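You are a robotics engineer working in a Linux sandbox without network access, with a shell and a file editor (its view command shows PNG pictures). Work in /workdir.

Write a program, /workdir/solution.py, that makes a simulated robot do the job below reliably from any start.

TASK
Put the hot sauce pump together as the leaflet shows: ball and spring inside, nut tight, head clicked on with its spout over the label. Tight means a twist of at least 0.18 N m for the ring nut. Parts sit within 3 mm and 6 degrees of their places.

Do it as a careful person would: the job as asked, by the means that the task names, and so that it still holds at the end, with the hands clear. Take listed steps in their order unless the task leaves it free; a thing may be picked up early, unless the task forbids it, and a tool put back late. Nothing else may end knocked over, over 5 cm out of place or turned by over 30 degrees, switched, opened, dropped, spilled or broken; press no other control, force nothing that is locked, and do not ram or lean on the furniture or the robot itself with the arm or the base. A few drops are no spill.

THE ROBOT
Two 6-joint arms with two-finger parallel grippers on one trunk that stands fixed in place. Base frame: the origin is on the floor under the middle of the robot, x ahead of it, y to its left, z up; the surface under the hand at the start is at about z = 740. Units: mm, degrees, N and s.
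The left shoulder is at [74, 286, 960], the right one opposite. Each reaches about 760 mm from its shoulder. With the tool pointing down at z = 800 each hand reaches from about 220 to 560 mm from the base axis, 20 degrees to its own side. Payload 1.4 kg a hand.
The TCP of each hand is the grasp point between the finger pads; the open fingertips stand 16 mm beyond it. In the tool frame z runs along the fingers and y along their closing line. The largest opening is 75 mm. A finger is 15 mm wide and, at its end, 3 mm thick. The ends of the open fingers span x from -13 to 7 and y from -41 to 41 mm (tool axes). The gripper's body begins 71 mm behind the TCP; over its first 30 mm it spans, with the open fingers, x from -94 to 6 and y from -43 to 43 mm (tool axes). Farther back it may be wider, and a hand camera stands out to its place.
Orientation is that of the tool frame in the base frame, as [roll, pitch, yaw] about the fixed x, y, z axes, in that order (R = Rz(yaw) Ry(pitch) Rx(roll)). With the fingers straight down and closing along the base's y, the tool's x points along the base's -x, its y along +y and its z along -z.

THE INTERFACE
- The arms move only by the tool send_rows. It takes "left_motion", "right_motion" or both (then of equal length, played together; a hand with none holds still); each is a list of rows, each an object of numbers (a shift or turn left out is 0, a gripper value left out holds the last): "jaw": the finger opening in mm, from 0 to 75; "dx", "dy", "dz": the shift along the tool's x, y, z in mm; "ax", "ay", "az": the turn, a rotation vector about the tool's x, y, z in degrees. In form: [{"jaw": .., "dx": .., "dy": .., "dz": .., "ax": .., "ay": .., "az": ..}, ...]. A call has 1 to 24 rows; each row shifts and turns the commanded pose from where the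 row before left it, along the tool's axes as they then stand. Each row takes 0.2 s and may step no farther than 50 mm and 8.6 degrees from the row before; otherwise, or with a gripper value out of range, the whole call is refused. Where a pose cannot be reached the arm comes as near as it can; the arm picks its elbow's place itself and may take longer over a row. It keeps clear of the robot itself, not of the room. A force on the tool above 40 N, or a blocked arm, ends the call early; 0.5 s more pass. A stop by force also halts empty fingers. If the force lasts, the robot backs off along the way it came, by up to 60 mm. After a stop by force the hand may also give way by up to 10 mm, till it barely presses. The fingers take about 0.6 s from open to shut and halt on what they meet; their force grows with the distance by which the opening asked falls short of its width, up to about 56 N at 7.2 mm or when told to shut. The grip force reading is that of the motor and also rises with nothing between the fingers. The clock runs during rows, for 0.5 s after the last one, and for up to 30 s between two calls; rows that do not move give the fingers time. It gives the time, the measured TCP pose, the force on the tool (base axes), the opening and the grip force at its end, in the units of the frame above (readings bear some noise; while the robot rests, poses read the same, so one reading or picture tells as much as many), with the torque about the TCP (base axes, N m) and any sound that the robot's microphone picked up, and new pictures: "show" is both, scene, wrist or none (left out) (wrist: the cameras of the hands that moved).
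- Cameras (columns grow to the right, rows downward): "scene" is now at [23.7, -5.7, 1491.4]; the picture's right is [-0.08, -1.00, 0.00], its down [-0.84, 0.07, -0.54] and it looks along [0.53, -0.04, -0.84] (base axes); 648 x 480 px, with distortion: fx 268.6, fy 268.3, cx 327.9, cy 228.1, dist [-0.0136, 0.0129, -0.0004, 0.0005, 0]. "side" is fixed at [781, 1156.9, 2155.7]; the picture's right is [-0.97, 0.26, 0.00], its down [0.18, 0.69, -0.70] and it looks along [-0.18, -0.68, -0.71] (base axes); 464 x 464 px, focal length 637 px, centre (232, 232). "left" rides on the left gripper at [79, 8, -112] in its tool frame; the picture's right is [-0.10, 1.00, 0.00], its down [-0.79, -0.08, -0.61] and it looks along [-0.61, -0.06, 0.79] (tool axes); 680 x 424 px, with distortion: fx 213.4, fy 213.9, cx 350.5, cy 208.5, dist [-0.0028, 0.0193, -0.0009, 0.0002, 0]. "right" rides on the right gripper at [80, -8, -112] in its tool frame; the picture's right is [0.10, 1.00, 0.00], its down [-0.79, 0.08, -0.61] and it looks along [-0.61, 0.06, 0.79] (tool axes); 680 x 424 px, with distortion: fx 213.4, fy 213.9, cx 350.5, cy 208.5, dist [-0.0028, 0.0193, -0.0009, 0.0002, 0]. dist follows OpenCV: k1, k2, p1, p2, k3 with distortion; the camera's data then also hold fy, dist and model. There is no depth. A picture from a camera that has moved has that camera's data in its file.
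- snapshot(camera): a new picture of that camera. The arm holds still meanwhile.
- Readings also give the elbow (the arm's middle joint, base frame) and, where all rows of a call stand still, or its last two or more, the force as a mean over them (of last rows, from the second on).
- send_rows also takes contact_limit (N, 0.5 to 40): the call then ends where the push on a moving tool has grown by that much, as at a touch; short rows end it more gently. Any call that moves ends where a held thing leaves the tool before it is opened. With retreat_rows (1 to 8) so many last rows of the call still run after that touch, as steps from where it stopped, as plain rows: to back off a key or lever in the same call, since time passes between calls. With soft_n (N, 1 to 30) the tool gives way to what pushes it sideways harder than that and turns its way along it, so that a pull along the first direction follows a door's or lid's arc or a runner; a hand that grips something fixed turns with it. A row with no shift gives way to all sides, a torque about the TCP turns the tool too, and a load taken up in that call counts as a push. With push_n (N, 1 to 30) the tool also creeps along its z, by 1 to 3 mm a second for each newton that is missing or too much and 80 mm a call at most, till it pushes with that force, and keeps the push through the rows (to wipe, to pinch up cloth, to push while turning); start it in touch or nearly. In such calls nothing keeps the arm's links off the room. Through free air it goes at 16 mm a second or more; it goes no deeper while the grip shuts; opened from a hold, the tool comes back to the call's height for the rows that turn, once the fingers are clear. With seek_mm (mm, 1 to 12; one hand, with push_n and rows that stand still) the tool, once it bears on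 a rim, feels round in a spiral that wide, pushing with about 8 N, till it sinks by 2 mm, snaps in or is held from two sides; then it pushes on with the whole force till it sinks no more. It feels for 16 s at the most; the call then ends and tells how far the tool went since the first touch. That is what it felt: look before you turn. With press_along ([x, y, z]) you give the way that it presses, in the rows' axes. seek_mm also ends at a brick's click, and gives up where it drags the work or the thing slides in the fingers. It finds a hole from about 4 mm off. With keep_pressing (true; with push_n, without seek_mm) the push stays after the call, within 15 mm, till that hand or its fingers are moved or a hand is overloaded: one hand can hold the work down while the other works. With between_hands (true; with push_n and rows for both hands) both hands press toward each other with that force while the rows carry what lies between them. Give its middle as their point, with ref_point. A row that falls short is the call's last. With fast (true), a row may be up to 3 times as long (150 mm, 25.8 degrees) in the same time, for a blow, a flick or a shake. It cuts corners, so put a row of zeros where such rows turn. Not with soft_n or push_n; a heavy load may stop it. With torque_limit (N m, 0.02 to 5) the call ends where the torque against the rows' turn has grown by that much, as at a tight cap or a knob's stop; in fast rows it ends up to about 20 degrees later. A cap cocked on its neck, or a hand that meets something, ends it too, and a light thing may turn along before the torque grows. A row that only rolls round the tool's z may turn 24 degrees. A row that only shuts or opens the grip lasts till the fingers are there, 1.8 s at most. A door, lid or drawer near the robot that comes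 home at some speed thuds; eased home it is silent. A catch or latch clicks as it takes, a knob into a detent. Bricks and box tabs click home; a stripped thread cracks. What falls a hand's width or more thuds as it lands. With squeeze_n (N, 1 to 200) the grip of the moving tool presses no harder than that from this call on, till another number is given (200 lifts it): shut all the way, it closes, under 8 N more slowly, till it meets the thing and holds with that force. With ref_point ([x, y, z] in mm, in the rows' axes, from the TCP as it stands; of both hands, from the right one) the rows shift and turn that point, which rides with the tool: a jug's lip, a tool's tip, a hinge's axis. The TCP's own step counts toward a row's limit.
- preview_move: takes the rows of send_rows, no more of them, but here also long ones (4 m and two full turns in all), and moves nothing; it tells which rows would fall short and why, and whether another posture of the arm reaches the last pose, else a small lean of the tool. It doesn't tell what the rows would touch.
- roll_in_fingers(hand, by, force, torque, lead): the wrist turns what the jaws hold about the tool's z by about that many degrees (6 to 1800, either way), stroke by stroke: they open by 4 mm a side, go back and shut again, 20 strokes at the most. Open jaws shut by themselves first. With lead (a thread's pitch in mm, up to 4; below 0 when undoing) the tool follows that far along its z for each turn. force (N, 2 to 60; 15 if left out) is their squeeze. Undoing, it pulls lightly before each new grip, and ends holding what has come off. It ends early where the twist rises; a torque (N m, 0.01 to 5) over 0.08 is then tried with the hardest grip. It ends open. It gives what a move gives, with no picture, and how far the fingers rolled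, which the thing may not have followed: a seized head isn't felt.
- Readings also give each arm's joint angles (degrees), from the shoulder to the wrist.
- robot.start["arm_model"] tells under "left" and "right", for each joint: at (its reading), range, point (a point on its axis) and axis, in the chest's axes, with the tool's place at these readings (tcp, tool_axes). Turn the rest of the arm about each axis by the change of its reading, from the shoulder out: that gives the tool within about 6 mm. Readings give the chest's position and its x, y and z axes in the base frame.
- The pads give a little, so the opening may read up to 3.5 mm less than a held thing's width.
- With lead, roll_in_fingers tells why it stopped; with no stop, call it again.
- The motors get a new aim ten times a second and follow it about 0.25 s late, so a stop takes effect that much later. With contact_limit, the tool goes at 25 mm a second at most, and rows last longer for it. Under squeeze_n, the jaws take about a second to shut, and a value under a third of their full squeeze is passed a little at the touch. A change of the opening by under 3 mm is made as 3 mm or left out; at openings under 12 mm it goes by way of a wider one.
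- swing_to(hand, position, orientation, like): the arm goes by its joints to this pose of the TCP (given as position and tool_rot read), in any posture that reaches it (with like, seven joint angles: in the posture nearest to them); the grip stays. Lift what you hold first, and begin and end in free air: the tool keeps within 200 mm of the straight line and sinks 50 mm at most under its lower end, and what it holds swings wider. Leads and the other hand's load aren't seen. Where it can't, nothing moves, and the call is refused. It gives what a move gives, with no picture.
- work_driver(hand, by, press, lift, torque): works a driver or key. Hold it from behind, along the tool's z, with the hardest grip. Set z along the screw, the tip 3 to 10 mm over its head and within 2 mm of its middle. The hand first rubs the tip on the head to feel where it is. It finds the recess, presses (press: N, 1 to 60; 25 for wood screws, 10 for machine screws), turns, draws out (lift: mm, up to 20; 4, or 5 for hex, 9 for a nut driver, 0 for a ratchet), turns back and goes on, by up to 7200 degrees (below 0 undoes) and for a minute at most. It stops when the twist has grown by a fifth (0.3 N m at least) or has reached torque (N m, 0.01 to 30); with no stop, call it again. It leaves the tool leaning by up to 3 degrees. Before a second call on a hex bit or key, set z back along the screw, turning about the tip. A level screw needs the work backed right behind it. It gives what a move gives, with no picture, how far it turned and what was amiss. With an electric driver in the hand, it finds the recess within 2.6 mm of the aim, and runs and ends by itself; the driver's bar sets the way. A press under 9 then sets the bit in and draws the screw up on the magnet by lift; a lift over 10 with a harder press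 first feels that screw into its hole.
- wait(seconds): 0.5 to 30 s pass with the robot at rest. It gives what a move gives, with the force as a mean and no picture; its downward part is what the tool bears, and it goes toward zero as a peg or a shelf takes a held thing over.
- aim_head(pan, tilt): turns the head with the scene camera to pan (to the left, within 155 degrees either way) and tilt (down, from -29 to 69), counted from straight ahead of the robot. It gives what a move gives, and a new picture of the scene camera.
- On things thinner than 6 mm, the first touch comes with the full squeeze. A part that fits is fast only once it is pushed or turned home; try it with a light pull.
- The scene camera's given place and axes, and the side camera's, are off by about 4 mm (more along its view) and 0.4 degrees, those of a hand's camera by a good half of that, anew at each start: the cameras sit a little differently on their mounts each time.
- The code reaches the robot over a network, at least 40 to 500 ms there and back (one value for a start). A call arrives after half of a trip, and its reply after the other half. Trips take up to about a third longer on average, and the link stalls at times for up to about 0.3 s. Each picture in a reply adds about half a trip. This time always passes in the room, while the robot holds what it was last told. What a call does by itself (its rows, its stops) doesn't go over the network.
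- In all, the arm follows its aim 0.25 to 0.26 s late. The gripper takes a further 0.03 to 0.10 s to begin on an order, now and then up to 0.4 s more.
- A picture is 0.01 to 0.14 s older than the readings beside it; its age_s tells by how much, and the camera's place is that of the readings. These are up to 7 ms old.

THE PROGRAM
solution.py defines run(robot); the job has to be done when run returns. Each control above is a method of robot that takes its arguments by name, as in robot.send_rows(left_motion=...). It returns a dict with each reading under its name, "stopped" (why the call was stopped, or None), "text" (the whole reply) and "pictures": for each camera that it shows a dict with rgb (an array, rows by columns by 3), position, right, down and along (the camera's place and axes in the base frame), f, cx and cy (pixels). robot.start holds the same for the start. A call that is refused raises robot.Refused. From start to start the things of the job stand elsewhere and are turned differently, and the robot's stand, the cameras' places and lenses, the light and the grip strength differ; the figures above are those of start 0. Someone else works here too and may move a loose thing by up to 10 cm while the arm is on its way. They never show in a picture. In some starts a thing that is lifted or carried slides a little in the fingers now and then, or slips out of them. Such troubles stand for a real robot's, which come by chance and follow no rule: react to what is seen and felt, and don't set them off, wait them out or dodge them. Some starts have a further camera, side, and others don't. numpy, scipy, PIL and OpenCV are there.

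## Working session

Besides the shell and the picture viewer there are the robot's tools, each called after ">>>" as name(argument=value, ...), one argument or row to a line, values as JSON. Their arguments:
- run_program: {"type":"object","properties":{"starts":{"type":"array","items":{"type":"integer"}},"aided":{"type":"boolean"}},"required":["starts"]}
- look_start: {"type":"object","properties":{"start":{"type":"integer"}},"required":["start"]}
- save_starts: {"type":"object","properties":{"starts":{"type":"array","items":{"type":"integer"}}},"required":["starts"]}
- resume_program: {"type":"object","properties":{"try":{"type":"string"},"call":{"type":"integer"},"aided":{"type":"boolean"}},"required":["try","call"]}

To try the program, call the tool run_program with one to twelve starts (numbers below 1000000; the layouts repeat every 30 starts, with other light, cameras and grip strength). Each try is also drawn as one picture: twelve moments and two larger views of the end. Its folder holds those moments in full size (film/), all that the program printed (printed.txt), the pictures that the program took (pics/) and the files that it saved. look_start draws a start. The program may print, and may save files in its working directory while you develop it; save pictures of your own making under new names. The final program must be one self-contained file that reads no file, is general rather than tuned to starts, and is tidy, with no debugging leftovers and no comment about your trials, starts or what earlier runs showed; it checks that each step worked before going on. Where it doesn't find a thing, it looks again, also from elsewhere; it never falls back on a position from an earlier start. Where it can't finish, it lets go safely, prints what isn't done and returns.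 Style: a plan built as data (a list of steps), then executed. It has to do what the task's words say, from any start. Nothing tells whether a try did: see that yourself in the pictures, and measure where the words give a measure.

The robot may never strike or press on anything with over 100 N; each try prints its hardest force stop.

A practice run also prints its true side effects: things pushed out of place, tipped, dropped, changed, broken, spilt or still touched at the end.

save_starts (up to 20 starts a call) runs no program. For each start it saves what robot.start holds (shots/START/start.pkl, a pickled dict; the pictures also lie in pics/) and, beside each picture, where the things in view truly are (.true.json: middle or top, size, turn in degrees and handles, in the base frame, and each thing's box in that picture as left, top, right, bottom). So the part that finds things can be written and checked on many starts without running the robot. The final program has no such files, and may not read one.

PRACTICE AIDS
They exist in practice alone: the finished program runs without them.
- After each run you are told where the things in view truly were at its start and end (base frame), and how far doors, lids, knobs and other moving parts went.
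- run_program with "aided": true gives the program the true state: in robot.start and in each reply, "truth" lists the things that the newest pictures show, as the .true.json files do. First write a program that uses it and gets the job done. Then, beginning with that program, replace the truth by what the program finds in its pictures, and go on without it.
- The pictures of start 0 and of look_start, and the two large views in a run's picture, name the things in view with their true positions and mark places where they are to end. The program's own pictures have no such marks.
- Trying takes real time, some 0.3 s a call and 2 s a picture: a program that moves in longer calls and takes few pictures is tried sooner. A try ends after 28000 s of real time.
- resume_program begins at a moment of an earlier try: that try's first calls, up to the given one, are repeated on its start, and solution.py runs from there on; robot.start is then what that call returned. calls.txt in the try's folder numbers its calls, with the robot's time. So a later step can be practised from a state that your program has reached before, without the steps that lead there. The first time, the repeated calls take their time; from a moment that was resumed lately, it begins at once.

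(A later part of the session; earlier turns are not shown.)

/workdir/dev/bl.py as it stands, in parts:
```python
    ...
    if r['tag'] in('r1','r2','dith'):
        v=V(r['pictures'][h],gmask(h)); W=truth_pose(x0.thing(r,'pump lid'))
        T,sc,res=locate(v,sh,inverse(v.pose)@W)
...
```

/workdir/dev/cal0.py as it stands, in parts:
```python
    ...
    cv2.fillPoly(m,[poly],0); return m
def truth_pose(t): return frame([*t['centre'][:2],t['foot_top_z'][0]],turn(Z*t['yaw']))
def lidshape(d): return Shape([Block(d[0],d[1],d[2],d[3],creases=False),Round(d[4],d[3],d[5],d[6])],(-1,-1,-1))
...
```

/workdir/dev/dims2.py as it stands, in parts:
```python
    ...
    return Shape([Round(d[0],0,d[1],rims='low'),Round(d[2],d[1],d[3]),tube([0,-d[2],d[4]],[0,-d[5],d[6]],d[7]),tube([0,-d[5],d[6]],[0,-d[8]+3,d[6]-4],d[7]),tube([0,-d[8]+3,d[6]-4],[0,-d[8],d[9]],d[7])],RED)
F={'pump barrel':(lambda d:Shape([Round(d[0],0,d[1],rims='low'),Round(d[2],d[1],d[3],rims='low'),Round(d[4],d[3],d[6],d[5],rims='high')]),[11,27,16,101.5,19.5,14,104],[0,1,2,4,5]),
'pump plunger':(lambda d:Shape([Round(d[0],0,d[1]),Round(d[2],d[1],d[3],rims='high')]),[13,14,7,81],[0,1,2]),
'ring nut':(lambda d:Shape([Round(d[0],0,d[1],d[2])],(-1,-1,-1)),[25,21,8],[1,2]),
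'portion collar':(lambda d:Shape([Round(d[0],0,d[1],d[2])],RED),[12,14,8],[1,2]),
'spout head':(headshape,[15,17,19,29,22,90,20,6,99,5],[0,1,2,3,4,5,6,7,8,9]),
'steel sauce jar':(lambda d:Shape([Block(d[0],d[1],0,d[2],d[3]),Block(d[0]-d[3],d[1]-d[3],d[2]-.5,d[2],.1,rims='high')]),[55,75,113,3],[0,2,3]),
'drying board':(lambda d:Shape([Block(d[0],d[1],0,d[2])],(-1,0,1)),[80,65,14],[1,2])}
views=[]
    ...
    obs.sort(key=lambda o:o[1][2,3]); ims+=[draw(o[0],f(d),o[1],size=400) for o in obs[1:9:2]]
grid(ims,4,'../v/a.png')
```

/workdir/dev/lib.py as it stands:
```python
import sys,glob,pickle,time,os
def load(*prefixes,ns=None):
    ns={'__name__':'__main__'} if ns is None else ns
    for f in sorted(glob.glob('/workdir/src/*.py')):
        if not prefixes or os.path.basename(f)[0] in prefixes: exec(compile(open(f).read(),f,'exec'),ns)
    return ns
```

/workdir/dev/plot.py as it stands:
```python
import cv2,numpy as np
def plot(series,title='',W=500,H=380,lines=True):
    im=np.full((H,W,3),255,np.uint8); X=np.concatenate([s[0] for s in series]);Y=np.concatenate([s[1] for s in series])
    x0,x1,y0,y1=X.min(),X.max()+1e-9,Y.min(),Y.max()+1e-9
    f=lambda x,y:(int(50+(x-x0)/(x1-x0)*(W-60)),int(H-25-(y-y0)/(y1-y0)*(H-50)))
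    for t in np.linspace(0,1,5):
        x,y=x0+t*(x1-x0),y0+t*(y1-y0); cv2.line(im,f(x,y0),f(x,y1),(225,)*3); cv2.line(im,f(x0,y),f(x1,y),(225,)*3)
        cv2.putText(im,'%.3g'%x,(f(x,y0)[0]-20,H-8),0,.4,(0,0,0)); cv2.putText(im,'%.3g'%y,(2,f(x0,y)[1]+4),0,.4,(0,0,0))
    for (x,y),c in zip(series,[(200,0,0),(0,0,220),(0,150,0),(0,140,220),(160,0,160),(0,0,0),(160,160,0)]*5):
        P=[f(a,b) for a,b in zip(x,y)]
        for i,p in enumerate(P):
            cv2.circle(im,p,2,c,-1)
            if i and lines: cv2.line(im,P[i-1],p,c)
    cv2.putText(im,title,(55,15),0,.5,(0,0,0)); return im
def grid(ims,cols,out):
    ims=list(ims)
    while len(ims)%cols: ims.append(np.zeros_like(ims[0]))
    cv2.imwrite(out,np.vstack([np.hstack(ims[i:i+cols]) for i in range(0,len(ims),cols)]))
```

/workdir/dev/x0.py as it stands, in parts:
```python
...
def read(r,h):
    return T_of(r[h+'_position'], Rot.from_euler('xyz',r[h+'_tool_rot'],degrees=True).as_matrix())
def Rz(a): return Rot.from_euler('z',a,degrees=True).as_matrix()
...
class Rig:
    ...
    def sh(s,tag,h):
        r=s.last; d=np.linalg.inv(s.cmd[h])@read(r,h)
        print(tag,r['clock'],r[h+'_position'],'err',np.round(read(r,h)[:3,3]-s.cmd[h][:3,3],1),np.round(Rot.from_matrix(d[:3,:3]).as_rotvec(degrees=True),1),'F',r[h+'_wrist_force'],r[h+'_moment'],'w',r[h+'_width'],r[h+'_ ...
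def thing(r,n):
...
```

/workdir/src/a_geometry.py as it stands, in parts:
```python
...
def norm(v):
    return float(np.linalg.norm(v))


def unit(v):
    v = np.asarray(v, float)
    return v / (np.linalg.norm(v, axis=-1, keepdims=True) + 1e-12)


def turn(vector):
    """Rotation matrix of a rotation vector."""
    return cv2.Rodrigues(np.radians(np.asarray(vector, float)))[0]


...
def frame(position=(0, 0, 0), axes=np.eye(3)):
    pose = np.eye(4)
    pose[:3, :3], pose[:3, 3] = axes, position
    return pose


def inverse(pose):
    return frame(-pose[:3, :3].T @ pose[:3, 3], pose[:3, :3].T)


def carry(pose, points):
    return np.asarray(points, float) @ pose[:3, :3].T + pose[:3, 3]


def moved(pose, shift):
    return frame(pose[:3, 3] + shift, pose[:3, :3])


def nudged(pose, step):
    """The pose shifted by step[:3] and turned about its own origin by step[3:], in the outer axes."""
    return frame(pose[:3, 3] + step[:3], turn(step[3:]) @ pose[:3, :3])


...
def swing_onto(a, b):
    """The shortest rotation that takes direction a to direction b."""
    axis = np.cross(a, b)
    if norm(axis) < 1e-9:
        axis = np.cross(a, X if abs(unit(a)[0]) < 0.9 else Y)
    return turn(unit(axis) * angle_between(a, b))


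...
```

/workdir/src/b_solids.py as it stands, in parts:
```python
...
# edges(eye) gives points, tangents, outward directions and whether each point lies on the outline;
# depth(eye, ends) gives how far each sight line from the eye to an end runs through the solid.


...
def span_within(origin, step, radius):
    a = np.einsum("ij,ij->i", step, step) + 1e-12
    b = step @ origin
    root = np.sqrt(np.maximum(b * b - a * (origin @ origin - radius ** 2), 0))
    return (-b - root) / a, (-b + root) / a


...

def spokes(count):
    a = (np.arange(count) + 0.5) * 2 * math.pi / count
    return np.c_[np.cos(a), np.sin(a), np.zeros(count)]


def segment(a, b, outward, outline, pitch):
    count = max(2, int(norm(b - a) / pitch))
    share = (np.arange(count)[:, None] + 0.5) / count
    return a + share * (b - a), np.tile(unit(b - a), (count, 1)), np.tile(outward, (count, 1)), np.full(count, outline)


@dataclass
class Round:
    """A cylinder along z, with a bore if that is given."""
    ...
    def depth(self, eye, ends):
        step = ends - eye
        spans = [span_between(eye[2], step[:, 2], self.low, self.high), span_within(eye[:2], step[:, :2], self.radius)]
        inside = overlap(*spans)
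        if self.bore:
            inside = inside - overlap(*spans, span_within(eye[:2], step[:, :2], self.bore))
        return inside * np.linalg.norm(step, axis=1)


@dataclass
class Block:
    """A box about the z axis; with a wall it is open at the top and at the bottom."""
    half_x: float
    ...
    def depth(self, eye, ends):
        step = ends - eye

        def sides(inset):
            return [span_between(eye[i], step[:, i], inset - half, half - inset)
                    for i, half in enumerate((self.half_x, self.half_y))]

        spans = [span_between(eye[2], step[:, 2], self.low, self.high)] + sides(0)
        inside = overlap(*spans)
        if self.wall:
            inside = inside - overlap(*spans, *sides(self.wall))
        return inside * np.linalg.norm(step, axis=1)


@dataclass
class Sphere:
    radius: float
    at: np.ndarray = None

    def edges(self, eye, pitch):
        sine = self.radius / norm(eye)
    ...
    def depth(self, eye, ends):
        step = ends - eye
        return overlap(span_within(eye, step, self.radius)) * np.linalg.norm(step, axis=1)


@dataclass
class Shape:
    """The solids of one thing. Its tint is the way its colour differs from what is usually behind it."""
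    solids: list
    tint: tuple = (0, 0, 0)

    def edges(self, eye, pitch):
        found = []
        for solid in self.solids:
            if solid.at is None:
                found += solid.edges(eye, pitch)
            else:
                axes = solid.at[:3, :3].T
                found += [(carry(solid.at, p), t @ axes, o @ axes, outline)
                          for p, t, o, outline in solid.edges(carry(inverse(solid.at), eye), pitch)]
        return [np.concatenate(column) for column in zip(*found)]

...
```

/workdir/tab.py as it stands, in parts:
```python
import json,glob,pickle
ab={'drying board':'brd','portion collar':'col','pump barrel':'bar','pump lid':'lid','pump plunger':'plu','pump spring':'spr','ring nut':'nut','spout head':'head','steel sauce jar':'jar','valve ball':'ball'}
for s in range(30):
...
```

View /workdir/v/a.png

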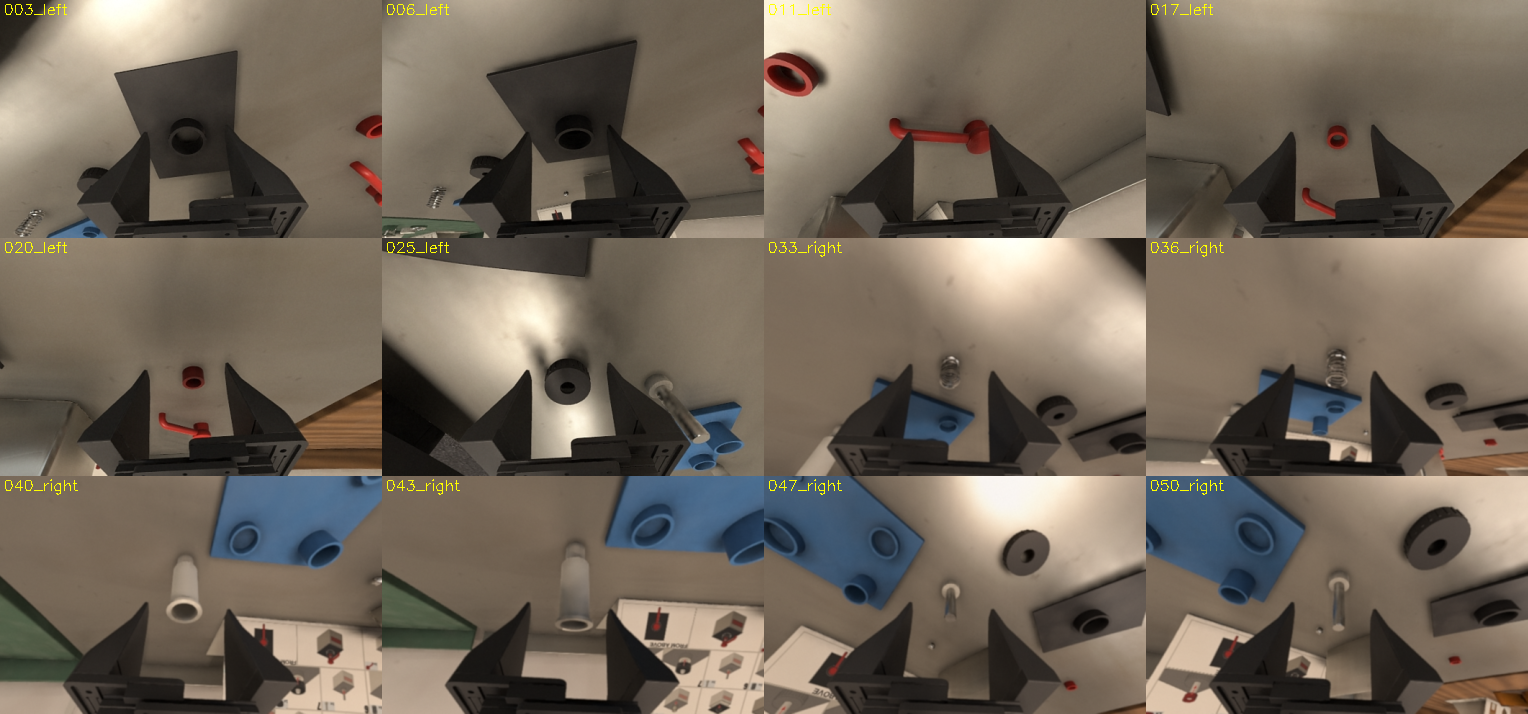

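```bash
cd /workdir; python - <<'E'
import re
s=open('src/b_solids.py').read()
s=s.replace('''# depth(eye, ends) gives how far each sight line from the eye to an end runs through the solid.
''','''# depth(eye, ends) gives how far each sight line from the eye to an end runs through the solid;
# distance(points) gives how far each point lies outside it.
''')
s=s.replace('''def spokes(count):''','''def outside_of(*excesses):
    return np.sqrt(sum(np.maximum(e, 0) ** 2 for e in excesses)) + np.minimum(np.max(excesses, axis=0), 0)


def spokes(count):''')
s=s.replace('''span_within(eye[:2], step[:, :2], self.bore))
        return inside * np.linalg.norm(step, axis=1)
''','''span_within(eye[:2], step[:, :2], self.bore))
        return inside * np.linalg.norm(step, axis=1)

    def distance(self, points):
        x, y, z = np.moveaxis(points, -1, 0)
        return outside_of(np.hypot(x, y) - self.radius, np.maximum(self.low - z, z - self.high))
''')
s=s.replace('''*sides(self.wall))
        return inside * np.linalg.norm(step, axis=1)
''','''*sides(self.wall))
        return inside * np.linalg.norm(step, axis=1)

    def distance(self, points):
        x, y, z = np.moveaxis(points, -1, 0)
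        across = outside_of(np.abs(x) - self.half_x, np.abs(y) - self.half_y)
        if self.wall:
            across = np.abs(across + self.wall / 2) - self.wall / 2
        return outside_of(across, np.maximum(self.low - z, z - self.high))
''')
s=s.replace('''self.radius)) * np.linalg.norm(step, axis=1)

''','''self.radius)) * np.linalg.norm(step, axis=1)

    def distance(self, points):
        return np.linalg.norm(points, axis=-1) - self.radius


@dataclass
class Wires:
    """Bare edges that hide nothing: each a start, an end and an outward direction."""
    lines: list
    at: np.ndarray = None

    def edges(self, eye, pitch):
        return [segment(a, b, outward, True, pitch) for a, b, outward in self.lines]

    def depth(self, eye, ends):
        return np.zeros(len(ends))

''')
s=s.rstrip('\n')+'''

    def distance(self, points):
        return np.min([solid.distance(points if solid.at is None else carry(inverse(solid.at), points))
                       for solid in self.solids], axis=0)


'''
open('src/b_solids.py','w').write(s)
E
cat > src/c_kinematics.py <<'E'
# --------------------------------------------------------------------------- the arms' build

HANDS = ("left", "right")
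MIRROR = {"left": -1, "right": 1}
SHOULDER = {"left": np.array([60.0, 300.0, 959.6]), "right": np.array([60.0, -300.0, 959.6])}
JOINT_LOW = np.array([-148.0, -88.0, 2.0, -88.0, 2.0, -118.0])
JOINT_HIGH = np.array([173.0, 118.0, 175.0, 88.0, 178.0, 118.0])
JOINT_ZERO = np.array([0.0, 0.0, 0.0, 0.0, 90.0, 0.0])
JOINT_AXIS = (2, 1, 1, 1, 0, 2)
LINK = np.array([(0, 0, 0), (20.5, 0, 0), (0, 0, 264), (-60, 0, 244.9), (0, 0, 74), (0, 0, 166)], float)
TCP_OFFSET = np.array([44.0, 0.0, 0.0])
FINGER_TIP = 16.0
FINGER_BACK = 6.0
# A finger's sections in the tool frame: z, its thickness, and x of its slanted edge.
FINGER = np.array([(16, 3.0, -2.0), (13, 3.6, -5.2), (6, 4.9, -11.9), (-4, 6.5, -19.6), (-15, 9.2, -26.4),
                   (-30, 15.8, -36.4), (-45, 22.0, -47.5), (-71, 32.0, -94.0)])


def about(axis, degrees):
    """Rotation matrices about x, y or z (0, 1, 2), for any array of angles."""
    a = np.radians(degrees)
    i, j = (axis + 1) % 3, (axis + 2) % 3
    m = np.zeros(np.shape(a) + (3, 3))
    m[..., axis, axis] = 1
    m[..., i, i] = m[..., j, j] = np.cos(a)
    m[..., j, i], m[..., i, j] = np.sin(a), -np.sin(a)
    return m


def frames(positions, axes):
    poses = np.zeros(np.broadcast_shapes(np.shape(positions)[:-1], np.shape(axes)[:-2]) + (4, 4))
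    poses[..., :3, :3], poses[..., :3, 3], poses[..., 3, 3] = axes, positions, 1
    return poses


def joint_sign(hand, index):
    return 1 if JOINT_AXIS[index] == 1 else MIRROR[hand]


def joint_frames(hand, joints):
    """Place and axes of each joint, for any array of postures."""
    joints = np.asarray(joints, float)
    place, axes, found = SHOULDER[hand], np.eye(3), []
    for i, axis in enumerate(JOINT_AXIS):
        place = place + axes @ LINK[i]
        axes = axes @ about(axis, joint_sign(hand, i) * (joints[..., i] - JOINT_ZERO[i]))
        found.append((place, axes))
    return found


def tool_pose(hand, joints):
    place, axes = joint_frames(hand, joints)[-1]
    return frames(place + axes @ TCP_OFFSET, axes)


def posture_for(hand, poses):
    """Joint angles for any array of tool poses; not-a-number where a pose is out of reach."""
    axes = poses[..., :3, :3]
    wrist = poses[..., :3, 3] - axes @ (TCP_OFFSET + LINK[5]) - SHOULDER[hand]
    heading = np.degrees(np.arctan2(wrist[..., 1], wrist[..., 0]))
    axes = about(2, -heading) @ axes
    side = -np.degrees(np.arcsin(np.clip(axes[..., 1, 2], -1, 1)))
    pitch = np.arctan2(axes[..., 0, 2], axes[..., 2, 2]) % (2 * math.pi)
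    rest = about(0, -side) @ about(1, -np.degrees(pitch)) @ axes
    roll = np.degrees(np.arctan2(rest[..., 1, 0], rest[..., 0, 0]))
    out = np.hypot(wrist[..., 0], wrist[..., 1]) - LINK[1, 0] - LINK[4, 2] * np.sin(pitch)
    up = wrist[..., 2] - LINK[4, 2] * np.cos(pitch)
    upper, fore = norm(LINK[2]), norm(LINK[3])
    cosine = (out ** 2 + up ** 2 - upper ** 2 - fore ** 2) / (2 * upper * fore)
    bend = np.arccos(np.where(np.abs(cosine) <= 1, cosine, np.nan))
    shoulder = np.degrees(np.arctan2(out, up) - np.arctan2(fore * np.sin(bend), upper + fore * np.cos(bend)))
    elbow = np.degrees(bend + math.atan2(-LINK[3, 0], LINK[3, 2]))
    m = MIRROR[hand]
    return np.stack([m * heading, shoulder, elbow, np.degrees(pitch) - shoulder - elbow, 90 + m * side, m * roll], -1)


def room_in_joints(joints):
    """Degrees to the nearest joint stop or to a straight elbow; far below zero when out of reach."""
    room = np.minimum(joints - JOINT_LOW, JOINT_HIGH - joints).min(-1)
    return np.nan_to_num(np.minimum(room, (joints[..., 2] - 22.0) / 2), nan=-90.0)


def pointing(heading, tilt):
    """Tool axes with the fingers down, leaning by tilt toward the heading, and the camera behind them."""
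    return about(2, heading) @ about(1, -np.asarray(tilt, float)) @ np.diag([-1.0, 1.0, -1.0])


def finger_outline(opening):
    """The fingers' edges as the hand's own camera sees them."""
    lines = []
    for side in (-1, 1):
        back = [np.array([FINGER_BACK, side * (opening / 2 + thick), z]) for z, thick, _ in FINGER[1:-1]]
        slant = [np.array([x, side * opening / 2, z]) for z, _, x in FINGER[1:-1]]
        lines += [(a, b, side * Y) for a, b in zip(back, back[1:])]
        lines += [(a, b, -side * Y) for a, b in zip(slant, slant[1:])]
    return Shape([Wires(lines)], DARK)


def gripper_hulls(opening):
    """Corner points of convex pieces that cover the gripper, in the tool frame."""
    hulls = [np.array([(x, y, z) for x in (-94, 8) for y in (-62, 62) for z in (-68, -100)], float)]
    for side in (-1, 1):
        rings = [[(FINGER_BACK, side * opening / 2, z), (FINGER_BACK, side * (opening / 2 + thick), z),
                  (x, side * opening / 2, z)] for z, thick, x in FINGER]
        hulls += [np.array(a + b) for a, b in zip(rings, rings[1:])]
    return hulls


def hand_spheres(opening):
    """Centres and radii of spheres that cover the fingers, the gripper's body and the camera, in the tool frame."""
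    spheres = []
    for z in (14, 9, 3, -4, -12, -21, -31, -43, -57):
        thick, slant = (np.interp(-z, -FINGER[:, 0], FINGER[:, i]) for i in (1, 2))
        r = thick / 2
        for x in np.linspace(FINGER_BACK - r, slant + r, 2 if z > 0 else 3):
            spheres += [(x, side * (opening / 2 + r), z, r - min(z, 0) / 15) for side in (-1, 1)]
    spheres += [(x, y, -86, 22) for x in (-78, -44, -10) for y in (-40, 0, 40)]
    spheres += [(-44, 0, -120, 45), (-44, 0, -166, 48), (20, 0, -125, 25), (50, 0, -125, 25), (86, 0, -121, 33)]
    return np.array(spheres, float)


def arm_spheres(hand, joints, spheres):
    """Centres, for any array of postures, and radii of the given tool-frame spheres and of those along the arm."""
    chain = joint_frames(hand, joints)
    place, axes = chain[-1]
    on_tool = place[..., None, :] + (spheres[:, :3] + TCP_OFFSET) @ np.swapaxes(axes, -1, -2)
    on_links = [chain[3][0] + share * (chain[2][0] - chain[3][0]) for share in (0, 0.25, 0.5, 0.75, 1)]
    return np.concatenate([on_tool, np.stack(on_links, -2)], -2), np.r_[spheres[:, 3], np.full(len(on_links), 55.0)]


E
cat > src/d_parts.py <<'E'
# --------------------------------------------------------------------------- the things of the job
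# Each thing's frame has its origin at the middle of its foot and z up along its axis.


@dataclass
class Kind:
    shape: Shape
    height: float
    radius: float
    symmetry: float = 0.0       # the turn about z that maps it onto itself; 0: any
    grip_height: float = 0.0    # where on its axis the pads take it
    grip_depth: float = 0.0     # how far behind the fingertips that point lies
    grip_floor: float = 1.0     # the fingertips stay above this
    grip_width: float = 0.0
    squeeze: float = 25.0
    lying_radius: float = 0.0   # given for things that may lie on their side


def tube(start, end, radius):
    start, end = np.array(start, float), np.array(end, float)
    return Round(radius, 0, norm(end - start), rims="", at=frame(start, swing_onto(Z, end - start)))


JAR, LID, BARREL, BALL, SPRING, PLUNGER, NUT, COLLAR, HEAD, BOARD = (
    "jar", "lid", "barrel", "ball", "spring", "plunger", "nut", "collar", "head", "board")
JAR_WALL = 3.0
KINDS = {
    BOARD: Kind(Shape([Block(80, 65, 0, 14)], BLUE), 44, 103, 180),
    LID: Kind(Shape([Block(56, 76, 8, 12, creases=False), Round(21, 12, 30, 17.1)], DARK), 30, 94, 180,
              grip_height=22, grip_depth=7, grip_floor=13.5, grip_width=42, squeeze=35),
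    JAR: Kind(Shape([Block(55, 75, 0, 113, JAR_WALL)]), 113, 93, 360, grip_width=JAR_WALL, squeeze=200),
    NUT: Kind(Shape([Round(25, 0, 20.6, 7.9)], DARK), 21, 25,
              grip_height=11, grip_depth=7, grip_floor=2, grip_width=50),
    HEAD: Kind(Shape([Round(16, 0, 16.6, rims="low"), Round(19, 16.6, 27.3), tube((0, -18, 20.5), (0, -88, 20.5), 5.8),
                      tube((0, -97, 14), (0, -97, 3), 5.0)], RED), 29, 103, 360,
               grip_height=22, grip_depth=8, grip_width=38, squeeze=200),
    BARREL: Kind(Shape([Round(11.8, 0, 25, rims="low"), Round(16.2, 25, 101.5, 14.2, rims="low"),
                        Round(19.8, 101.5, 104, 14.2)]), 104, 20,
                 grip_height=102.7, grip_depth=8, grip_width=39.6, lying_radius=17),
    PLUNGER: Kind(Shape([Round(13, 0, 15), Round(6.9, 15, 81, rims="high")]), 81, 13,
                  grip_height=66, grip_depth=10, grip_width=13.8, lying_radius=13),
    COLLAR: Kind(Shape([Round(12, 0, 14, 8.3)], RED), 14, 12, grip_height=7, grip_depth=5.5, grip_width=24),
    SPRING: Kind(Shape([Round(11.5, 0, 40)]), 40, 11.5,
                 grip_height=32, grip_depth=8, grip_width=23, squeeze=15, lying_radius=11.5),
    BALL: Kind(Shape([Sphere(7, frame((0, 0, 7)))]), 14, 7,
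               grip_height=7, grip_depth=4.5, grip_floor=0.5, grip_width=14, squeeze=15),
}


E
python - <<'E'
s=open('/workdir/src/b_solids.py').read()
s=s.replace('''@dataclass
class Shape:''','''DARK, RED, BLUE = (-1, -1, -1), (1, -0.7, -0.7), (-1, 0, 0.8)


@dataclass
class Shape:''')
open('/workdir/src/b_solids.py','w').write(s)
E
cat > src/e_view.py <<'E'
# --------------------------------------------------------------------------- fitting shapes to pictures

EDGE_NOISE = 0.45       # px
OUTLINE_BIAS = 0.25     # px by which blur may swell or shrink a whole outline


def sampled(image, pixels):
    """The image's values at any array of pixel places."""
    places = np.asarray(pixels, np.float32).reshape(-1, 2)
    rows = np.zeros((len(places) // 512 + 1, 512, 2), np.float32)
    rows.reshape(-1, 2)[:len(places)] = places
    values = cv2.remap(image, rows, None, cv2.INTER_LINEAR).reshape((-1,) + image.shape[2:])
    return values[:len(places)].reshape(np.shape(pixels)[:-1] + image.shape[2:])


class View:
    """One picture of a hand's camera. Points are given in the camera's frame."""

    def __init__(self, picture):
        self.focal = np.array([picture["f"], picture.get("fy", picture["f"])], float)
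        self.centre = np.array([picture["cx"], picture["cy"]], float)
        self.lens = np.array(picture.get("dist", np.zeros(5)), float)
        self.colour = cv2.GaussianBlur(picture["rgb"].astype(np.float32), (0, 0), 0.7)
        self.slope = np.dstack([cv2.Sobel(self.colour, -1, *order, ksize=1) / 2 for order in ((1, 0), (0, 1))])
        self.busy = np.sqrt(2 * (self.slope ** 2).mean(2))
        self.knee = max(2.2, 2.5 * float(np.median(self.busy)))
        self.free = np.ones(self.busy.shape, np.uint8)

    def pixels(self, points):
        p = points[..., :2] / np.maximum(points[..., 2:], 1.0)
        x, y = p[..., :1], p[..., 1:]
        k1, k2, p1, p2, k3 = self.lens
        r = np.minimum(x * x + y * y, 5.0)
        skew = np.concatenate([2 * p1 * x * y + p2 * (r + 2 * x * x), p1 * (r + 2 * y * y) + 2 * p2 * x * y], -1)
        return (p * (1 + r * (k1 + r * (k2 + r * k3))) + skew) * self.focal + self.centre

    def cover(self, hulls):
        """Leave out the parts of the picture that show these convex pieces."""
        for hull in hulls:
            cv2.fillConvexPoly(self.free, cv2.convexHull(np.round(self.pixels(hull)).astype(np.int32)), 0)
        self.free = cv2.erode(self.free, np.ones((5, 5), np.uint8))

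    def shows(self, points):
        pixels = np.round(self.pixels(points)).astype(int)
        inside = (points[..., 2] > 20) & (pixels >= 4).all(-1) & (pixels < np.array(self.free.shape[::-1]) - 4).all(-1)
        inside &= np.linalg.norm(points[..., :2], axis=-1) < 2 * points[..., 2]
        pixels[~inside] = 0
        return inside & (self.free[pixels[..., 1], pixels[..., 0]] > 0)

    def strength(self, pixels, normals, outline, tint):
        """How much of an edge lies across each normal, at each of the places given for it (edge, place, 2)."""
        dx, dy = sampled(self.slope[..., :3], pixels), sampled(self.slope[..., 3:], pixels)
        nx, ny = normals[..., :1], normals[..., 1:]
        across, along = dx * nx + dy * ny, dy * nx - dx * ny
        value = np.sqrt((across ** 2).mean(-1)) - 0.7 * np.sqrt((along ** 2).mean(-1))
        return np.where(outline & (across @ np.array(tint, np.float32) > 0), 0, np.maximum(value, 0))


@dataclass
class Edges:
    """A shape's edge points that a view should show."""
    points: np.ndarray
    pixels: np.ndarray
    normals: np.ndarray
    outline: np.ndarray
    share: float


def edges_in(view, shape, pose, blockers=(), spacing=2.5):
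    eye = inverse(pose)[:3, 3]
    points, tangents, outward, outline = shape.edges(eye, max(1.0, spacing * norm(eye) / view.focal[0]))
    facing = shape.depth(eye, points + 0.15 * outward + 0.3 * unit(eye - points)) < 0.05
    points, tangents, outward, outline = points[facing], tangents[facing], outward[facing], outline[facing]
    outline &= shape.depth(eye, eye + 3 * (points + 0.7 * outward - eye)) < 0.05
    ahead = carry(pose, points)
    seen = view.shows(ahead)
    for other, back in blockers:
        if seen.any():
            seen[seen] = other.depth(back[:3, 3], carry(back, ahead[seen])) < 0.8
    pixels = view.pixels(ahead[seen])
    normals = unit(view.pixels(carry(pose, points[seen] + 0.1 * tangents[seen])) - pixels)[:, ::-1] * (-1, 1)
    side = ((view.pixels(carry(pose, points[seen] + 0.1 * outward[seen])) - pixels) * normals).sum(1)
    return Edges(points[seen], pixels, normals * np.sign(side)[:, None], outline[seen], seen.sum() / max(len(seen), 1))


def nearest_edges(view, edges, tint, reach):
    """For each edge point the offset along its normal to the likeliest edge in the picture, and its weight."""
    offsets = np.arange(-math.ceil(2.5 * reach) - 1, math.ceil(2.5 * reach) + 2.0)
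    places = edges.pixels[:, None] + offsets[:, None] * edges.normals[:, None]
    value = view.strength(places, edges.normals[:, None], edges.outline[:, None], tint)
    inner = value[:, 1:-1]
    weight = ((inner >= value[:, :-2]) & (inner > value[:, 2:])) * inner ** 2 / (inner ** 2 + view.knee ** 2)
    i, j = np.arange(len(value)), (weight * np.exp(-0.5 * (offsets[1:-1] / reach) ** 2)).argmax(1)
    a, b, c = value[i, j], value[i, j + 1], value[i, j + 2]
    return offsets[j + 1] + np.clip(0.5 * (a - c) / np.minimum(a - 2 * b + c, -1e-6), -0.5, 0.5), weight[i, j]


def pixel_rates(view, edges, pose):
    """How far each edge point moves along its normal as the pose is nudged."""
    ahead = carry(pose, edges.points)
    lateral = edges.normals * view.focal / ahead[:, 2:]
    rates = np.c_[lateral, -(lateral * ahead[:, :2]).sum(1) / ahead[:, 2]]
    return np.c_[rates, np.radians(np.cross(ahead - pose[:3, 3], rates))]


@dataclass
class Fit:
    """A shape fitted to a view. For a step s from the expected pose, its misfit is s.weight.s - 2 pull.s."""
    pose: np.ndarray
    score: float = 0.0
    weight: np.ndarray = None
    pull: np.ndarray = None
    edges: Edges = None


def fit_from(view, shape, pose, expected, spread, blockers, reaches):
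    prior = np.zeros((7, 7))
    prior[:6, :6], prior[6, 6] = np.linalg.inv(spread), OUTLINE_BIAS ** -2
    bias = 0.0
    for reach in reaches:
        edges = edges_in(view, shape, pose, blockers)
        if len(edges.points) < 6:
            return Fit(pose)
        offsets, strength = nearest_edges(view, edges, shape.tint, reach)
        rates, step = np.c_[pixel_rates(view, edges, pose), edges.outline], np.r_[np.zeros(6), bias]
        so_far = np.r_[gap(pose, expected), 0.0]
        for _ in range(3):
            weights = strength / (1 + ((rates @ step - offsets) / (0.6 * reach)) ** 2) / EDGE_NOISE ** 2
            weight, pull = rates.T @ (rates * weights[:, None]), rates.T @ (weights * offsets)
            step = np.linalg.solve(weight + prior, pull - prior @ so_far)
        pose, bias = nudged(pose, step[:6]), step[6]
    score = float(np.mean(strength * np.exp(-0.5 * ((rates @ step - offsets) / 0.6) ** 2)))
    pull = pull + weight @ so_far
    through_bias = weight[:6, 6] / (weight[6, 6] + prior[6, 6])
    return Fit(pose, score, weight[:6, :6] - np.outer(through_bias, weight[6, :6]), pull[:6] - through_bias * pull[6], edges)


def likely_shifts(view, shape, pose, spread, blockers):
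    """The likeliest nudges of the pose, within its spread, that slide the shape's image onto edges."""
    edges = edges_in(view, shape, pose, blockers, 4.0)
    if len(edges.points) < 5:
        return []
    middle = carry(pose, edges.points).mean(0)
    rates = pixel_rates(view, Edges(np.tile(edges.points.mean(0), (2, 1)), None, np.eye(2), None, 1), pose)
    scatter = rates @ spread @ rates.T + 0.3 * np.eye(2)
    reach = np.minimum(3.2 * np.sqrt(np.diag(scatter)), 45.0)
    if reach.max() < 3.5:
        return [np.zeros(6)]
    stride = 1.0 if reach.max() < 15 or middle[2] > 12 * np.ptp(edges.points, axis=0).max() else 1.5
    grid = np.stack(np.meshgrid(*[stride * np.arange(-int(r / stride), int(r / stride) + 1) for r in reach]), -1)
    pick = slice(None, None, len(edges.points) // 90 + 1)
    value = view.strength(edges.pixels[pick, None, None] + grid, edges.normals[pick, None, None],
                          edges.outline[pick, None, None], shape.tint)
    value = cv2.GaussianBlur((value / (value + 1.5 * view.knee)).mean(0), (0, 0), 0.9)
    value *= np.exp(-0.02 * np.einsum("...i,ij,...j", grid, np.linalg.inv(scatter), grid))
    peaks = np.argwhere(value == ndimage.maximum_filter(value, 5))
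    peaks = sorted(map(tuple, peaks), key=lambda p: -value[p])[:3]
    return [spread @ rates.T @ np.linalg.solve(scatter, grid[p]) for p in peaks if value[p] >= 0.6 * value[peaks[0]]]


def fit_shape(view, shape, expected, spread, blockers=()):
    """The best fit of a shape whose pose is expected with this covariance."""
    edges = edges_in(view, shape, expected, blockers, 6.0)
    if len(edges.points) < 4:
        return Fit(expected)
    rates = pixel_rates(view, edges, expected)
    doubt = math.sqrt(np.einsum("ij,jk,ik->i", rates, spread, rates).max())
    widest = min(doubt, 0.08 * np.ptp(edges.pixels, axis=0).max())
    reaches = [r for r in (6, 4, 3, 2) if r < 1.5 * widest] + [1.4, 1, 1]
    fits = [fit_from(view, shape, nudged(expected, step), expected, spread, blockers, reaches)
            for step in likely_shifts(view, shape, expected, spread, blockers)]
    return max(fits + [Fit(expected)], key=lambda fit: fit.score)


E
cat > src/f_world.py <<'E'
# --------------------------------------------------------------------------- what is known, as a Kalman filter
# Its state holds each arm's joint errors (lasting offsets, and play that changes with every move),
# each camera's seat on its hand, and each thing's pose on what carries it.

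JOINT_OFFSET = np.array([1.0, 1.0, 1.0, 2.2, 2.2, 2.2])
JOINT_PLAY = np.array([0.18, 0.08, 0.08, 0.1, 0.1, 0.12])
CAMERA_SEAT = (2.2, 2.2, 2.2, 0.3, 0.3, 0.3)
ON_TABLE = (15.0, 15.0, 0.15, 0.1, 0.1, 4.0)
GOOD_FIT = 0.36


def camera_of(hand):
    return hand + " camera"


@dataclass
class Node:
    slot: slice
    parent: str = None
    pose: np.ndarray = None


class World:
    def __init__(self):
        names = [camera_of(hand) for hand in HANDS] + list(KINDS)
        self.nodes = {hand: Node(slice(12 * i, 12 * i + 12)) for i, hand in enumerate(HANDS)}
        self.nodes.update({name: Node(slice(24 + 6 * i, 30 + 6 * i)) for i, name in enumerate(names)})
        self.cov = np.diag(np.r_[JOINT_OFFSET, JOINT_PLAY, JOINT_OFFSET, JOINT_PLAY, np.ones(6 * len(names))] ** 2)
        self.joints = {}
        self.error = {hand: np.zeros(12) for hand in HANDS}

    def known(self):
        return [name for name in KINDS if self.nodes[name].pose is not None]

    def held_by(self, hand):
        return next((name for name in self.known() if self.nodes[name].parent == hand), None)

    def root(self, name):
        parent = self.nodes[name].parent
        return name if parent is None else self.root(parent)

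    def posture(self, hand):
        return self.joints[hand] + self.error[hand][:6] + self.error[hand][6:]

    def pose(self, name):
        if name is None:
            return np.eye(4)
        if name in HANDS:
            return tool_pose(name, self.posture(name))
        return self.pose(self.nodes[name].parent) @ self.nodes[name].pose

    def put(self, name, pose, spread, parent=None):
        """Set a pose anew, given in the base frame, with spreads along and about its parent's axes."""
        node = self.nodes[name]
        node.parent, node.pose = parent, inverse(self.pose(parent)) @ pose
        self.cov[node.slot, :] = self.cov[:, node.slot] = 0
        self.loosen(name, spread)

    def loosen(self, name, spread):
        slot = self.nodes[name].slot
        self.cov[slot, slot] += np.diag(np.square(spread)) if np.ndim(spread) == 1 else spread

    def forget(self, name):
        self.nodes[name].parent = self.nodes[name].pose = None

    def arm_moved(self, hand, joints, shaken=False):
        travel = np.abs(joints - self.joints.get(hand, joints))
        kept = np.r_[np.ones(6), np.exp(-(travel + 2.0 * shaken) / 0.4)]
        slot = self.nodes[hand].slot
        self.joints[hand] = joints
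        self.error[hand] *= kept
        self.cov[slot, :] *= kept[:, None]
        self.cov[:, slot] *= kept
        drift = 0.008 * math.sqrt(travel.sum())
        self.loosen(hand, np.r_[np.full(6, drift), np.sqrt(JOINT_PLAY ** 2 * (1 - kept[6:] ** 2) + 0.02 ** 2)])

    def motion(self, name, point):
        """How a point that rides on a node shifts and turns with each element of the state."""
        rates = np.zeros((6, len(self.cov)))
        while name is not None:
            node = self.nodes[name]
            if name in HANDS:
                for i, (place, axes) in enumerate(joint_frames(name, self.posture(name))):
                    axis = joint_sign(name, i) * axes[:, JOINT_AXIS[i]]
                    column = np.r_[np.radians(np.cross(axis, point - place)), axis]
                    rates[:, node.slot.start + i] = rates[:, node.slot.start + 6 + i] = column
            else:
                axes, lever = self.pose(node.parent)[:3, :3], point - self.pose(name)[:3, 3]
                rates[:, node.slot] = np.block([[axes, np.radians(np.cross(axes.T, lever)).T], [0 * axes, axes]])
            name = node.parent
        return rates

    def seen_from(self, name, observer):
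        """A node's pose in another's frame, and how that is nudged by each element of the state."""
        pose, base = self.pose(name), self.pose(observer)
        rates = self.motion(name, pose[:3, 3]) - self.motion(observer, pose[:3, 3])
        return inverse(base) @ pose, np.kron(np.eye(2), base[:3, :3].T) @ rates

    def blockers(self, camera, name):
        """The other things that may stand in the line of sight to this one."""
        eye = self.pose(camera)
        target = carry(inverse(eye) @ self.pose(name), Z * KINDS[name].height / 2)
        found = []
        for other in self.known():
            pose = inverse(eye) @ self.pose(other)
            middle = carry(pose, Z * KINDS[other].height / 2)
            nearest = target * np.clip(middle @ target / (target @ target), 0, 1)
            sizes = [math.hypot(KINDS[n].radius, KINDS[n].height / 2) for n in (name, other)]
            if other != name and norm(middle - nearest) < sum(sizes):
                found.append((KINDS[other].shape, inverse(pose)))
        return found

    def fit(self, view, hand, name, shape=None):
        """Fit a thing where it is expected in a hand's picture."""
        expected, rates = self.seen_from(name, camera_of(hand))
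        blockers = [] if shape else self.blockers(camera_of(hand), name)
        spread = rates @ self.cov @ rates.T + model_doubt(expected)
        return fit_shape(view, shape or KINDS[name].shape, expected, spread, blockers)

    def absorb(self, hand, name, fit):
        """Take in a fit that was made just now."""
        expected, rates = self.seen_from(name, camera_of(hand))
        spread = rates @ self.cov @ rates.T + model_doubt(expected)
        gain = self.cov @ rates.T @ np.linalg.inv(np.eye(6) + fit.weight @ spread)
        change = gain @ fit.pull
        self.cov -= gain @ fit.weight @ rates @ self.cov
        self.cov = (self.cov + self.cov.T) / 2
        for key, node in self.nodes.items():
            if key in HANDS:
                self.error[key] += change[node.slot]
            elif node.pose is not None:
                node.pose = nudged(node.pose, change[node.slot])


def model_doubt(pose):
    """Covariance of the errors that remain in a fit however many edges it has; they grow with the range."""
    distance, ray = norm(pose[:3, 3]), unit(pose[:3, 3])
    doubt = np.diag(np.repeat([max(distance, 120) / 900, 0.15], 3) ** 2)
    doubt[:3, :3] += np.outer(ray, ray) * (distance / 350) ** 2
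    return doubt


E
cat > dev/t1.py <<'E'
from lib import *; load('a','b','c','d','e','f',ns=globals())
from plot import grid
import x0
np.set_printoptions(precision=2,suppress=True,linewidth=170)
NAME={'steel sauce jar':JAR,'pump lid':LID,'pump barrel':BARREL,'valve ball':BALL,'pump spring':SPRING,'pump plunger':PLUNGER,'ring nut':NUT,'portion collar':COLLAR,'spout head':HEAD,'drying board':BOARD}
def tpose(t):
    T=frame([*t['centre'][:2],t['foot_top_z'][0]],turn(Z*t['yaw']))
    return T@frame([0,42.5,0]) if t['name']=='spout head' else T
def draw(v,fit,size=250,g=.7):
    u=fit.edges.pixels; c=(u.min(0)+u.max(0))/2; h=(u.max(0)-u.min(0)).max()/2+8; k=size/2/h
    M=np.array([[-k,0,size/2+k*c[0]],[0,-k,size/2+k*c[1]]]); im=cv2.warpAffine((255*(v.colour[:,:,::-1]/255.)**g).astype(np.uint8),M,(size,size),flags=cv2.INTER_CUBIC)
    for p in u@M[:,:2].T+M[:,2]: cv2.circle(im,tuple((p*8).astype(int)),8,(0,255,0),-1,cv2.LINE_AA,3)
    return im
if __name__=='__main__':
    L=pickle.load(open('../runs/%s/log.pkl'%sys.argv[1],'rb')); w=World(); ims=[]; truth={}
    for r in L:
        for t in r.get('truth',[]):
            if t['name'] in NAME: truth.setdefault(NAME[t['name']],tpose(t))
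    for n,T in truth.items(): w.put(n,moved(T,[3,-2,0]),ON_TABLE)
    for r in L:
        for h in HANDS:
            if h+'_joint angles' in r: w.arm_moved(h,x0.joints(r,h))
        for h,p in r.get('pictures',{}).items():
            if h not in HANDS or h+'_position' not in r: continue
            t0=time.time(); v=View(p); cam=camera_of(h)
            if w.nodes[cam].pose is None:
                w.put(cam,w.pose(h)@inverse(x0.read(r,h))@frame(p['position'],Rotation.from_matrix(np.c_[p['right'],p['down'],p['along']]).as_matrix()),CAMERA_SEAT,h)
                f=w.fit(v,h,h,finger_outline(r[h+'_width'])); w.absorb(h,h,f); print('fingers',f.score,w.nodes[cam].pose[:3,3])
            v.cover([carry(inverse(w.nodes[cam].pose),x) for x in gripper_hulls(r[h+'_width'])])
            if len(ims)==0: cv2.imwrite('../v/b.png',p['rgb'][:,:,::-1]*(.5+.5*v.free[...,None])*1.5)
            o=[]
            for n in w.known():
                d=norm(w.seen_from(n,cam)[0][:3,3])
                if d>400: continue
                f=w.fit(v,h,n)
                if f.edges is None or f.edges.share<.4: continue
                o.append('%s %.2f'%(n,f.score))
                if f.score>GOOD_FIT: w.absorb(h,n,f)
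                if d<230 and n!=LID: im=draw(v,f); cv2.putText(im,o[-1],(3,14),0,.5,(0,255,255)); ims.append(im)
            print(h,round(time.time()-t0,2),' '.join(o))
    for h in HANDS: print(w.error[h],np.sqrt(np.diag(w.cov))[w.nodes[h].slot][:6])
    for n in w.known(): print(n,gap(w.pose(n),truth[n]),np.sqrt(np.diag(w.cov))[w.nodes[n].slot][:2])
    grid(ims[::len(ims)//24+1],6,'../v/a.png')
E
cd dev; python t1.py 005_start1
```

```text
fingers 0.778947024858666 [  79.55    9.55 -113.62]
left 0.39 lid 0.70 collar 0.94
left 0.23 lid 0.66
left 0.19 lid 0.73 nut 0.90 collar 0.86
left 0.18 head 0.74
left 0.25 head 0.73 collar 0.80
left 0.18 head 0.27
left 0.35 jar 0.55 collar 0.92
left 0.09 lid 0.71 collar 0.90
left 0.2 jar 0.57 head 0.34 collar 0.85
left 0.38 nut 0.73
left 0.26 nut 0.81 plunger 0.65
left 0.3 board 0.80 nut 0.85 ball 0.59
fingers 0.8049932967654375 [  79.88   -8.13 -112.49]
right 0.25 board 0.80 nut 0.85 spring 0.45
right 0.18 board 0.76 nut 0.80 plunger 0.67 spring 0.51 ball 0.43
right 0.12 board 0.65 nut 0.81 spring 0.39
right 0.12 board 0.80 barrel 0.67
right 0.09 barrel 0.69
right 0.13 barrel 0.59
right 0.18 board 0.71 lid 0.60 nut 0.68 plunger 0.65 ball 0.56
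right 0.15 board 0.87 jar 0.47 nut 0.66 plunger 0.62 spring 0.47
right 0.16 board 0.71 lid 0.53 nut 0.79 plunger 0.68 ball 0.60
[ 0.37 -0.21  0.72 -2.03  0.32 -2.21  0.    0.    0.   -0.    0.03 -0.  ] [0.21 0.25 0.34 0.26 0.21 0.3 ]
[-0.72 -0.31  0.51 -0.29  0.09  1.63 -0.   -0.    0.   -0.    0.01 -0.  ] [0.21 0.27 0.38 0.24 0.19 0.29]
board [ 0.35 -3.2  -0.05 -0.03  0.01 -0.7 ] [0.85 1.2 ]
lid [ 4.35  0.72 -0.04 -0.03  0.09 -1.03] [0.8  0.98]
jar [10.57 -5.56 -0.06 -0.08 -0.03 -1.48] [0.96 1.47]
nut [ 2.44 -0.52  0.22  0.02  0.11  4.91] [0.73 0.97]
head [ 6.03 -0.76 -0.06 -0.01 -0.02 -1.1 ] [1.19 1.7 ]
barrel [ 4.06 -5.28 -0.16 -0.16 -0.43 -0.02] [1.07 1.44]
plunger [ 2.62 -2.23  0.02 -0.04  0.1   1.1 ] [0.75 1.13]
collar [ 5.27  0.52  0.06  0.   -0.04 -3.73] [1.04 1.15]
spring [ 0.86 -1.26  0.05  0.05 -0.09 -1.76] [0.87 1.01]
ball [ 1.86 -3.75 -0.03 -0.   -0.    0.08] [0.91 1.38][ WARN:0@0.383] global loadsave.cpp:1063 imwrite_ Unsupported depth image for selected encoder is fallbacked to CV_8U.
```

View /workdir/v/a.png

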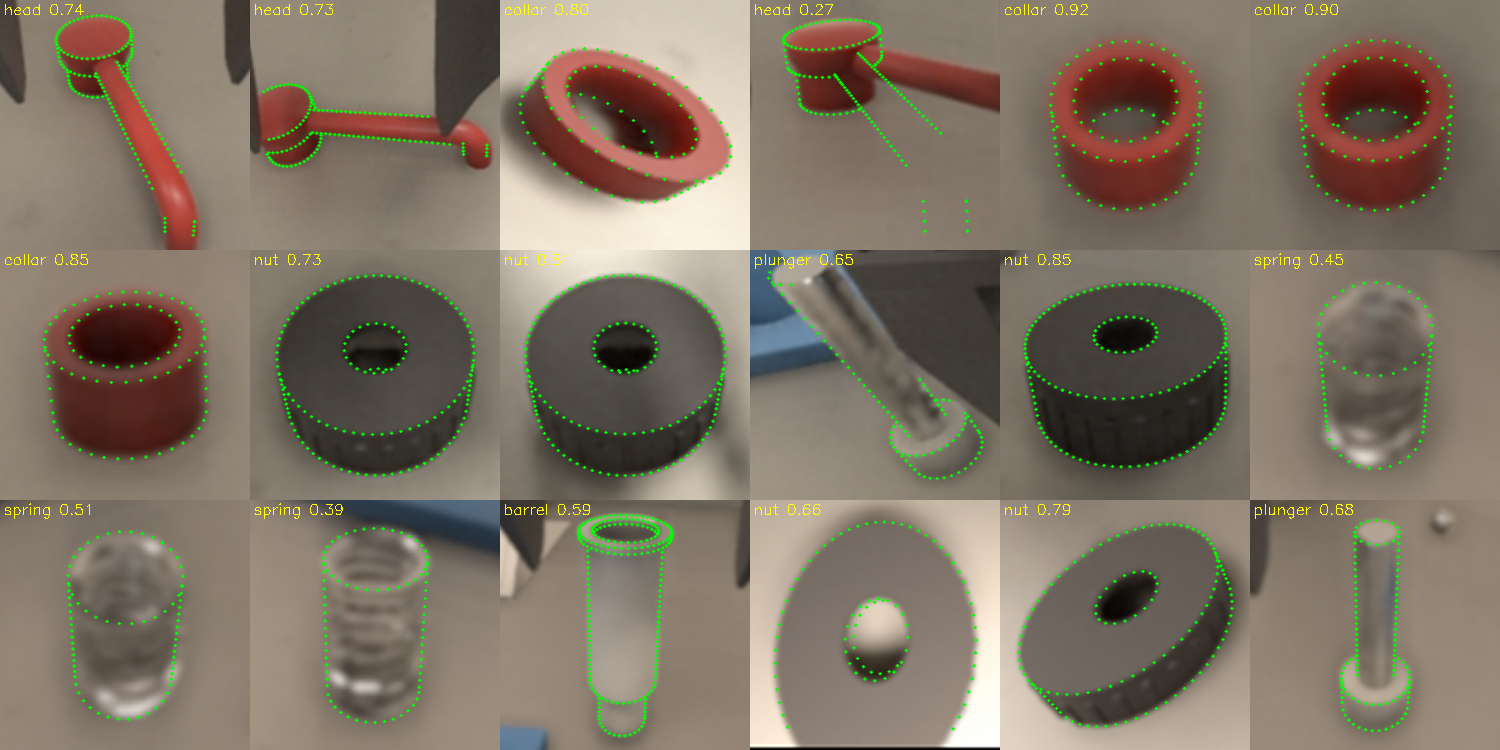

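View /workdir/v/b.png

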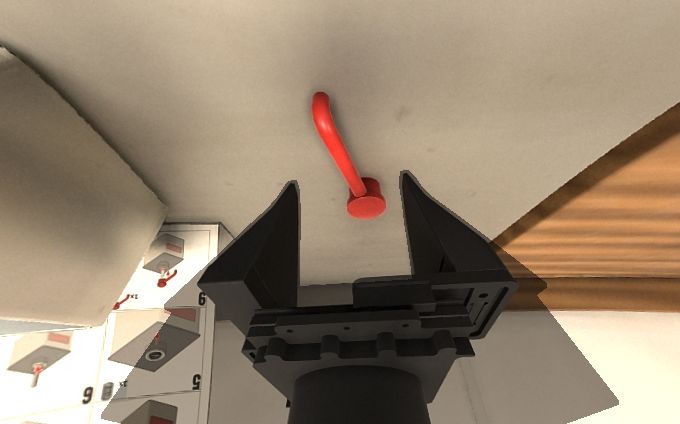

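```bash
cd /workdir/dev; sed -i 's/for y in (-62, 62) for z in (-68, -100)/for y in (-50, 50) for z in (-68, -100)/' ../src/c_kinematics.py; cat > stiff.py <<'E'
from lib import *; load('a','b','c',ns=globals())
import x0
from plot import *
np.set_printoptions(precision=3,suppress=True,linewidth=170)
A=[];B=[]
for run in ('009_start2','008_start4'):
  for r in pickle.load(open(f'../runs/{run}/log.pkl','rb')):
    h=r.get('hand')
    if not h or r['stopped']: continue
    q=x0.joints(r,h); qc=posture_for(h,r['cmd'][h]); 
    if np.isnan(qc).any() or np.abs(qc-q).max()>25: continue
    p=tool_pose(h,q)[:3,3]; F=np.array(r[h+'_wrist_force']); M=np.array(r[h+'_moment'])
    tau=[joint_sign(h,i)*a[:,JOINT_AXIS[i]]@(np.cross(p-o,F)/1000+M) for i,(o,a) in enumerate(joint_frames(h,q))]
    A.append(qc-q);B.append(tau)
A=np.array(A);B=np.array(B)
for i in range(6): print(i,np.polyfit(A[:,i],B[:,i],1),np.corrcoef(A[:,i],B[:,i])[0,1])
grid([plot([(A[:,i],B[:,i])],'j%d'%(i+1),lines=False) for i in range(6)],3,'../v/a.png')
print(r.keys())
E
python stiff.py
```

```text
0 [-0.788 -0.048] -0.5305149929174002
1 [-0.803  0.333] -0.6152878453642716
2 [-1.361  0.371] -0.85755387945734
3 [0.05  0.285] 0.12053292792672553
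4 [-0.128  0.005] -0.728673211608058
5 [-0.043 -0.003] -0.17116193643011376
dict_keys(['stopped', 'clock', 'left_position', 'left_tool_rot', 'left_wrist_force', 'left_mean force', 'left_moment', 'left_width', 'left_grip_force', 'left_joint angles', 'left_elbow', 'right_position', 'right_tool_rot', 'right_wrist_force', 'right_mean force', 'right_moment', 'right_width', 'right_grip_force', 'right_joint angles', 'right_elbow', "left joints allow a turn about the tool's z of", 'chest position', 'chest axes', 'head pan, tilt', 'truth', 'pictures', 'tag', 'cmd', 'hand'])
```

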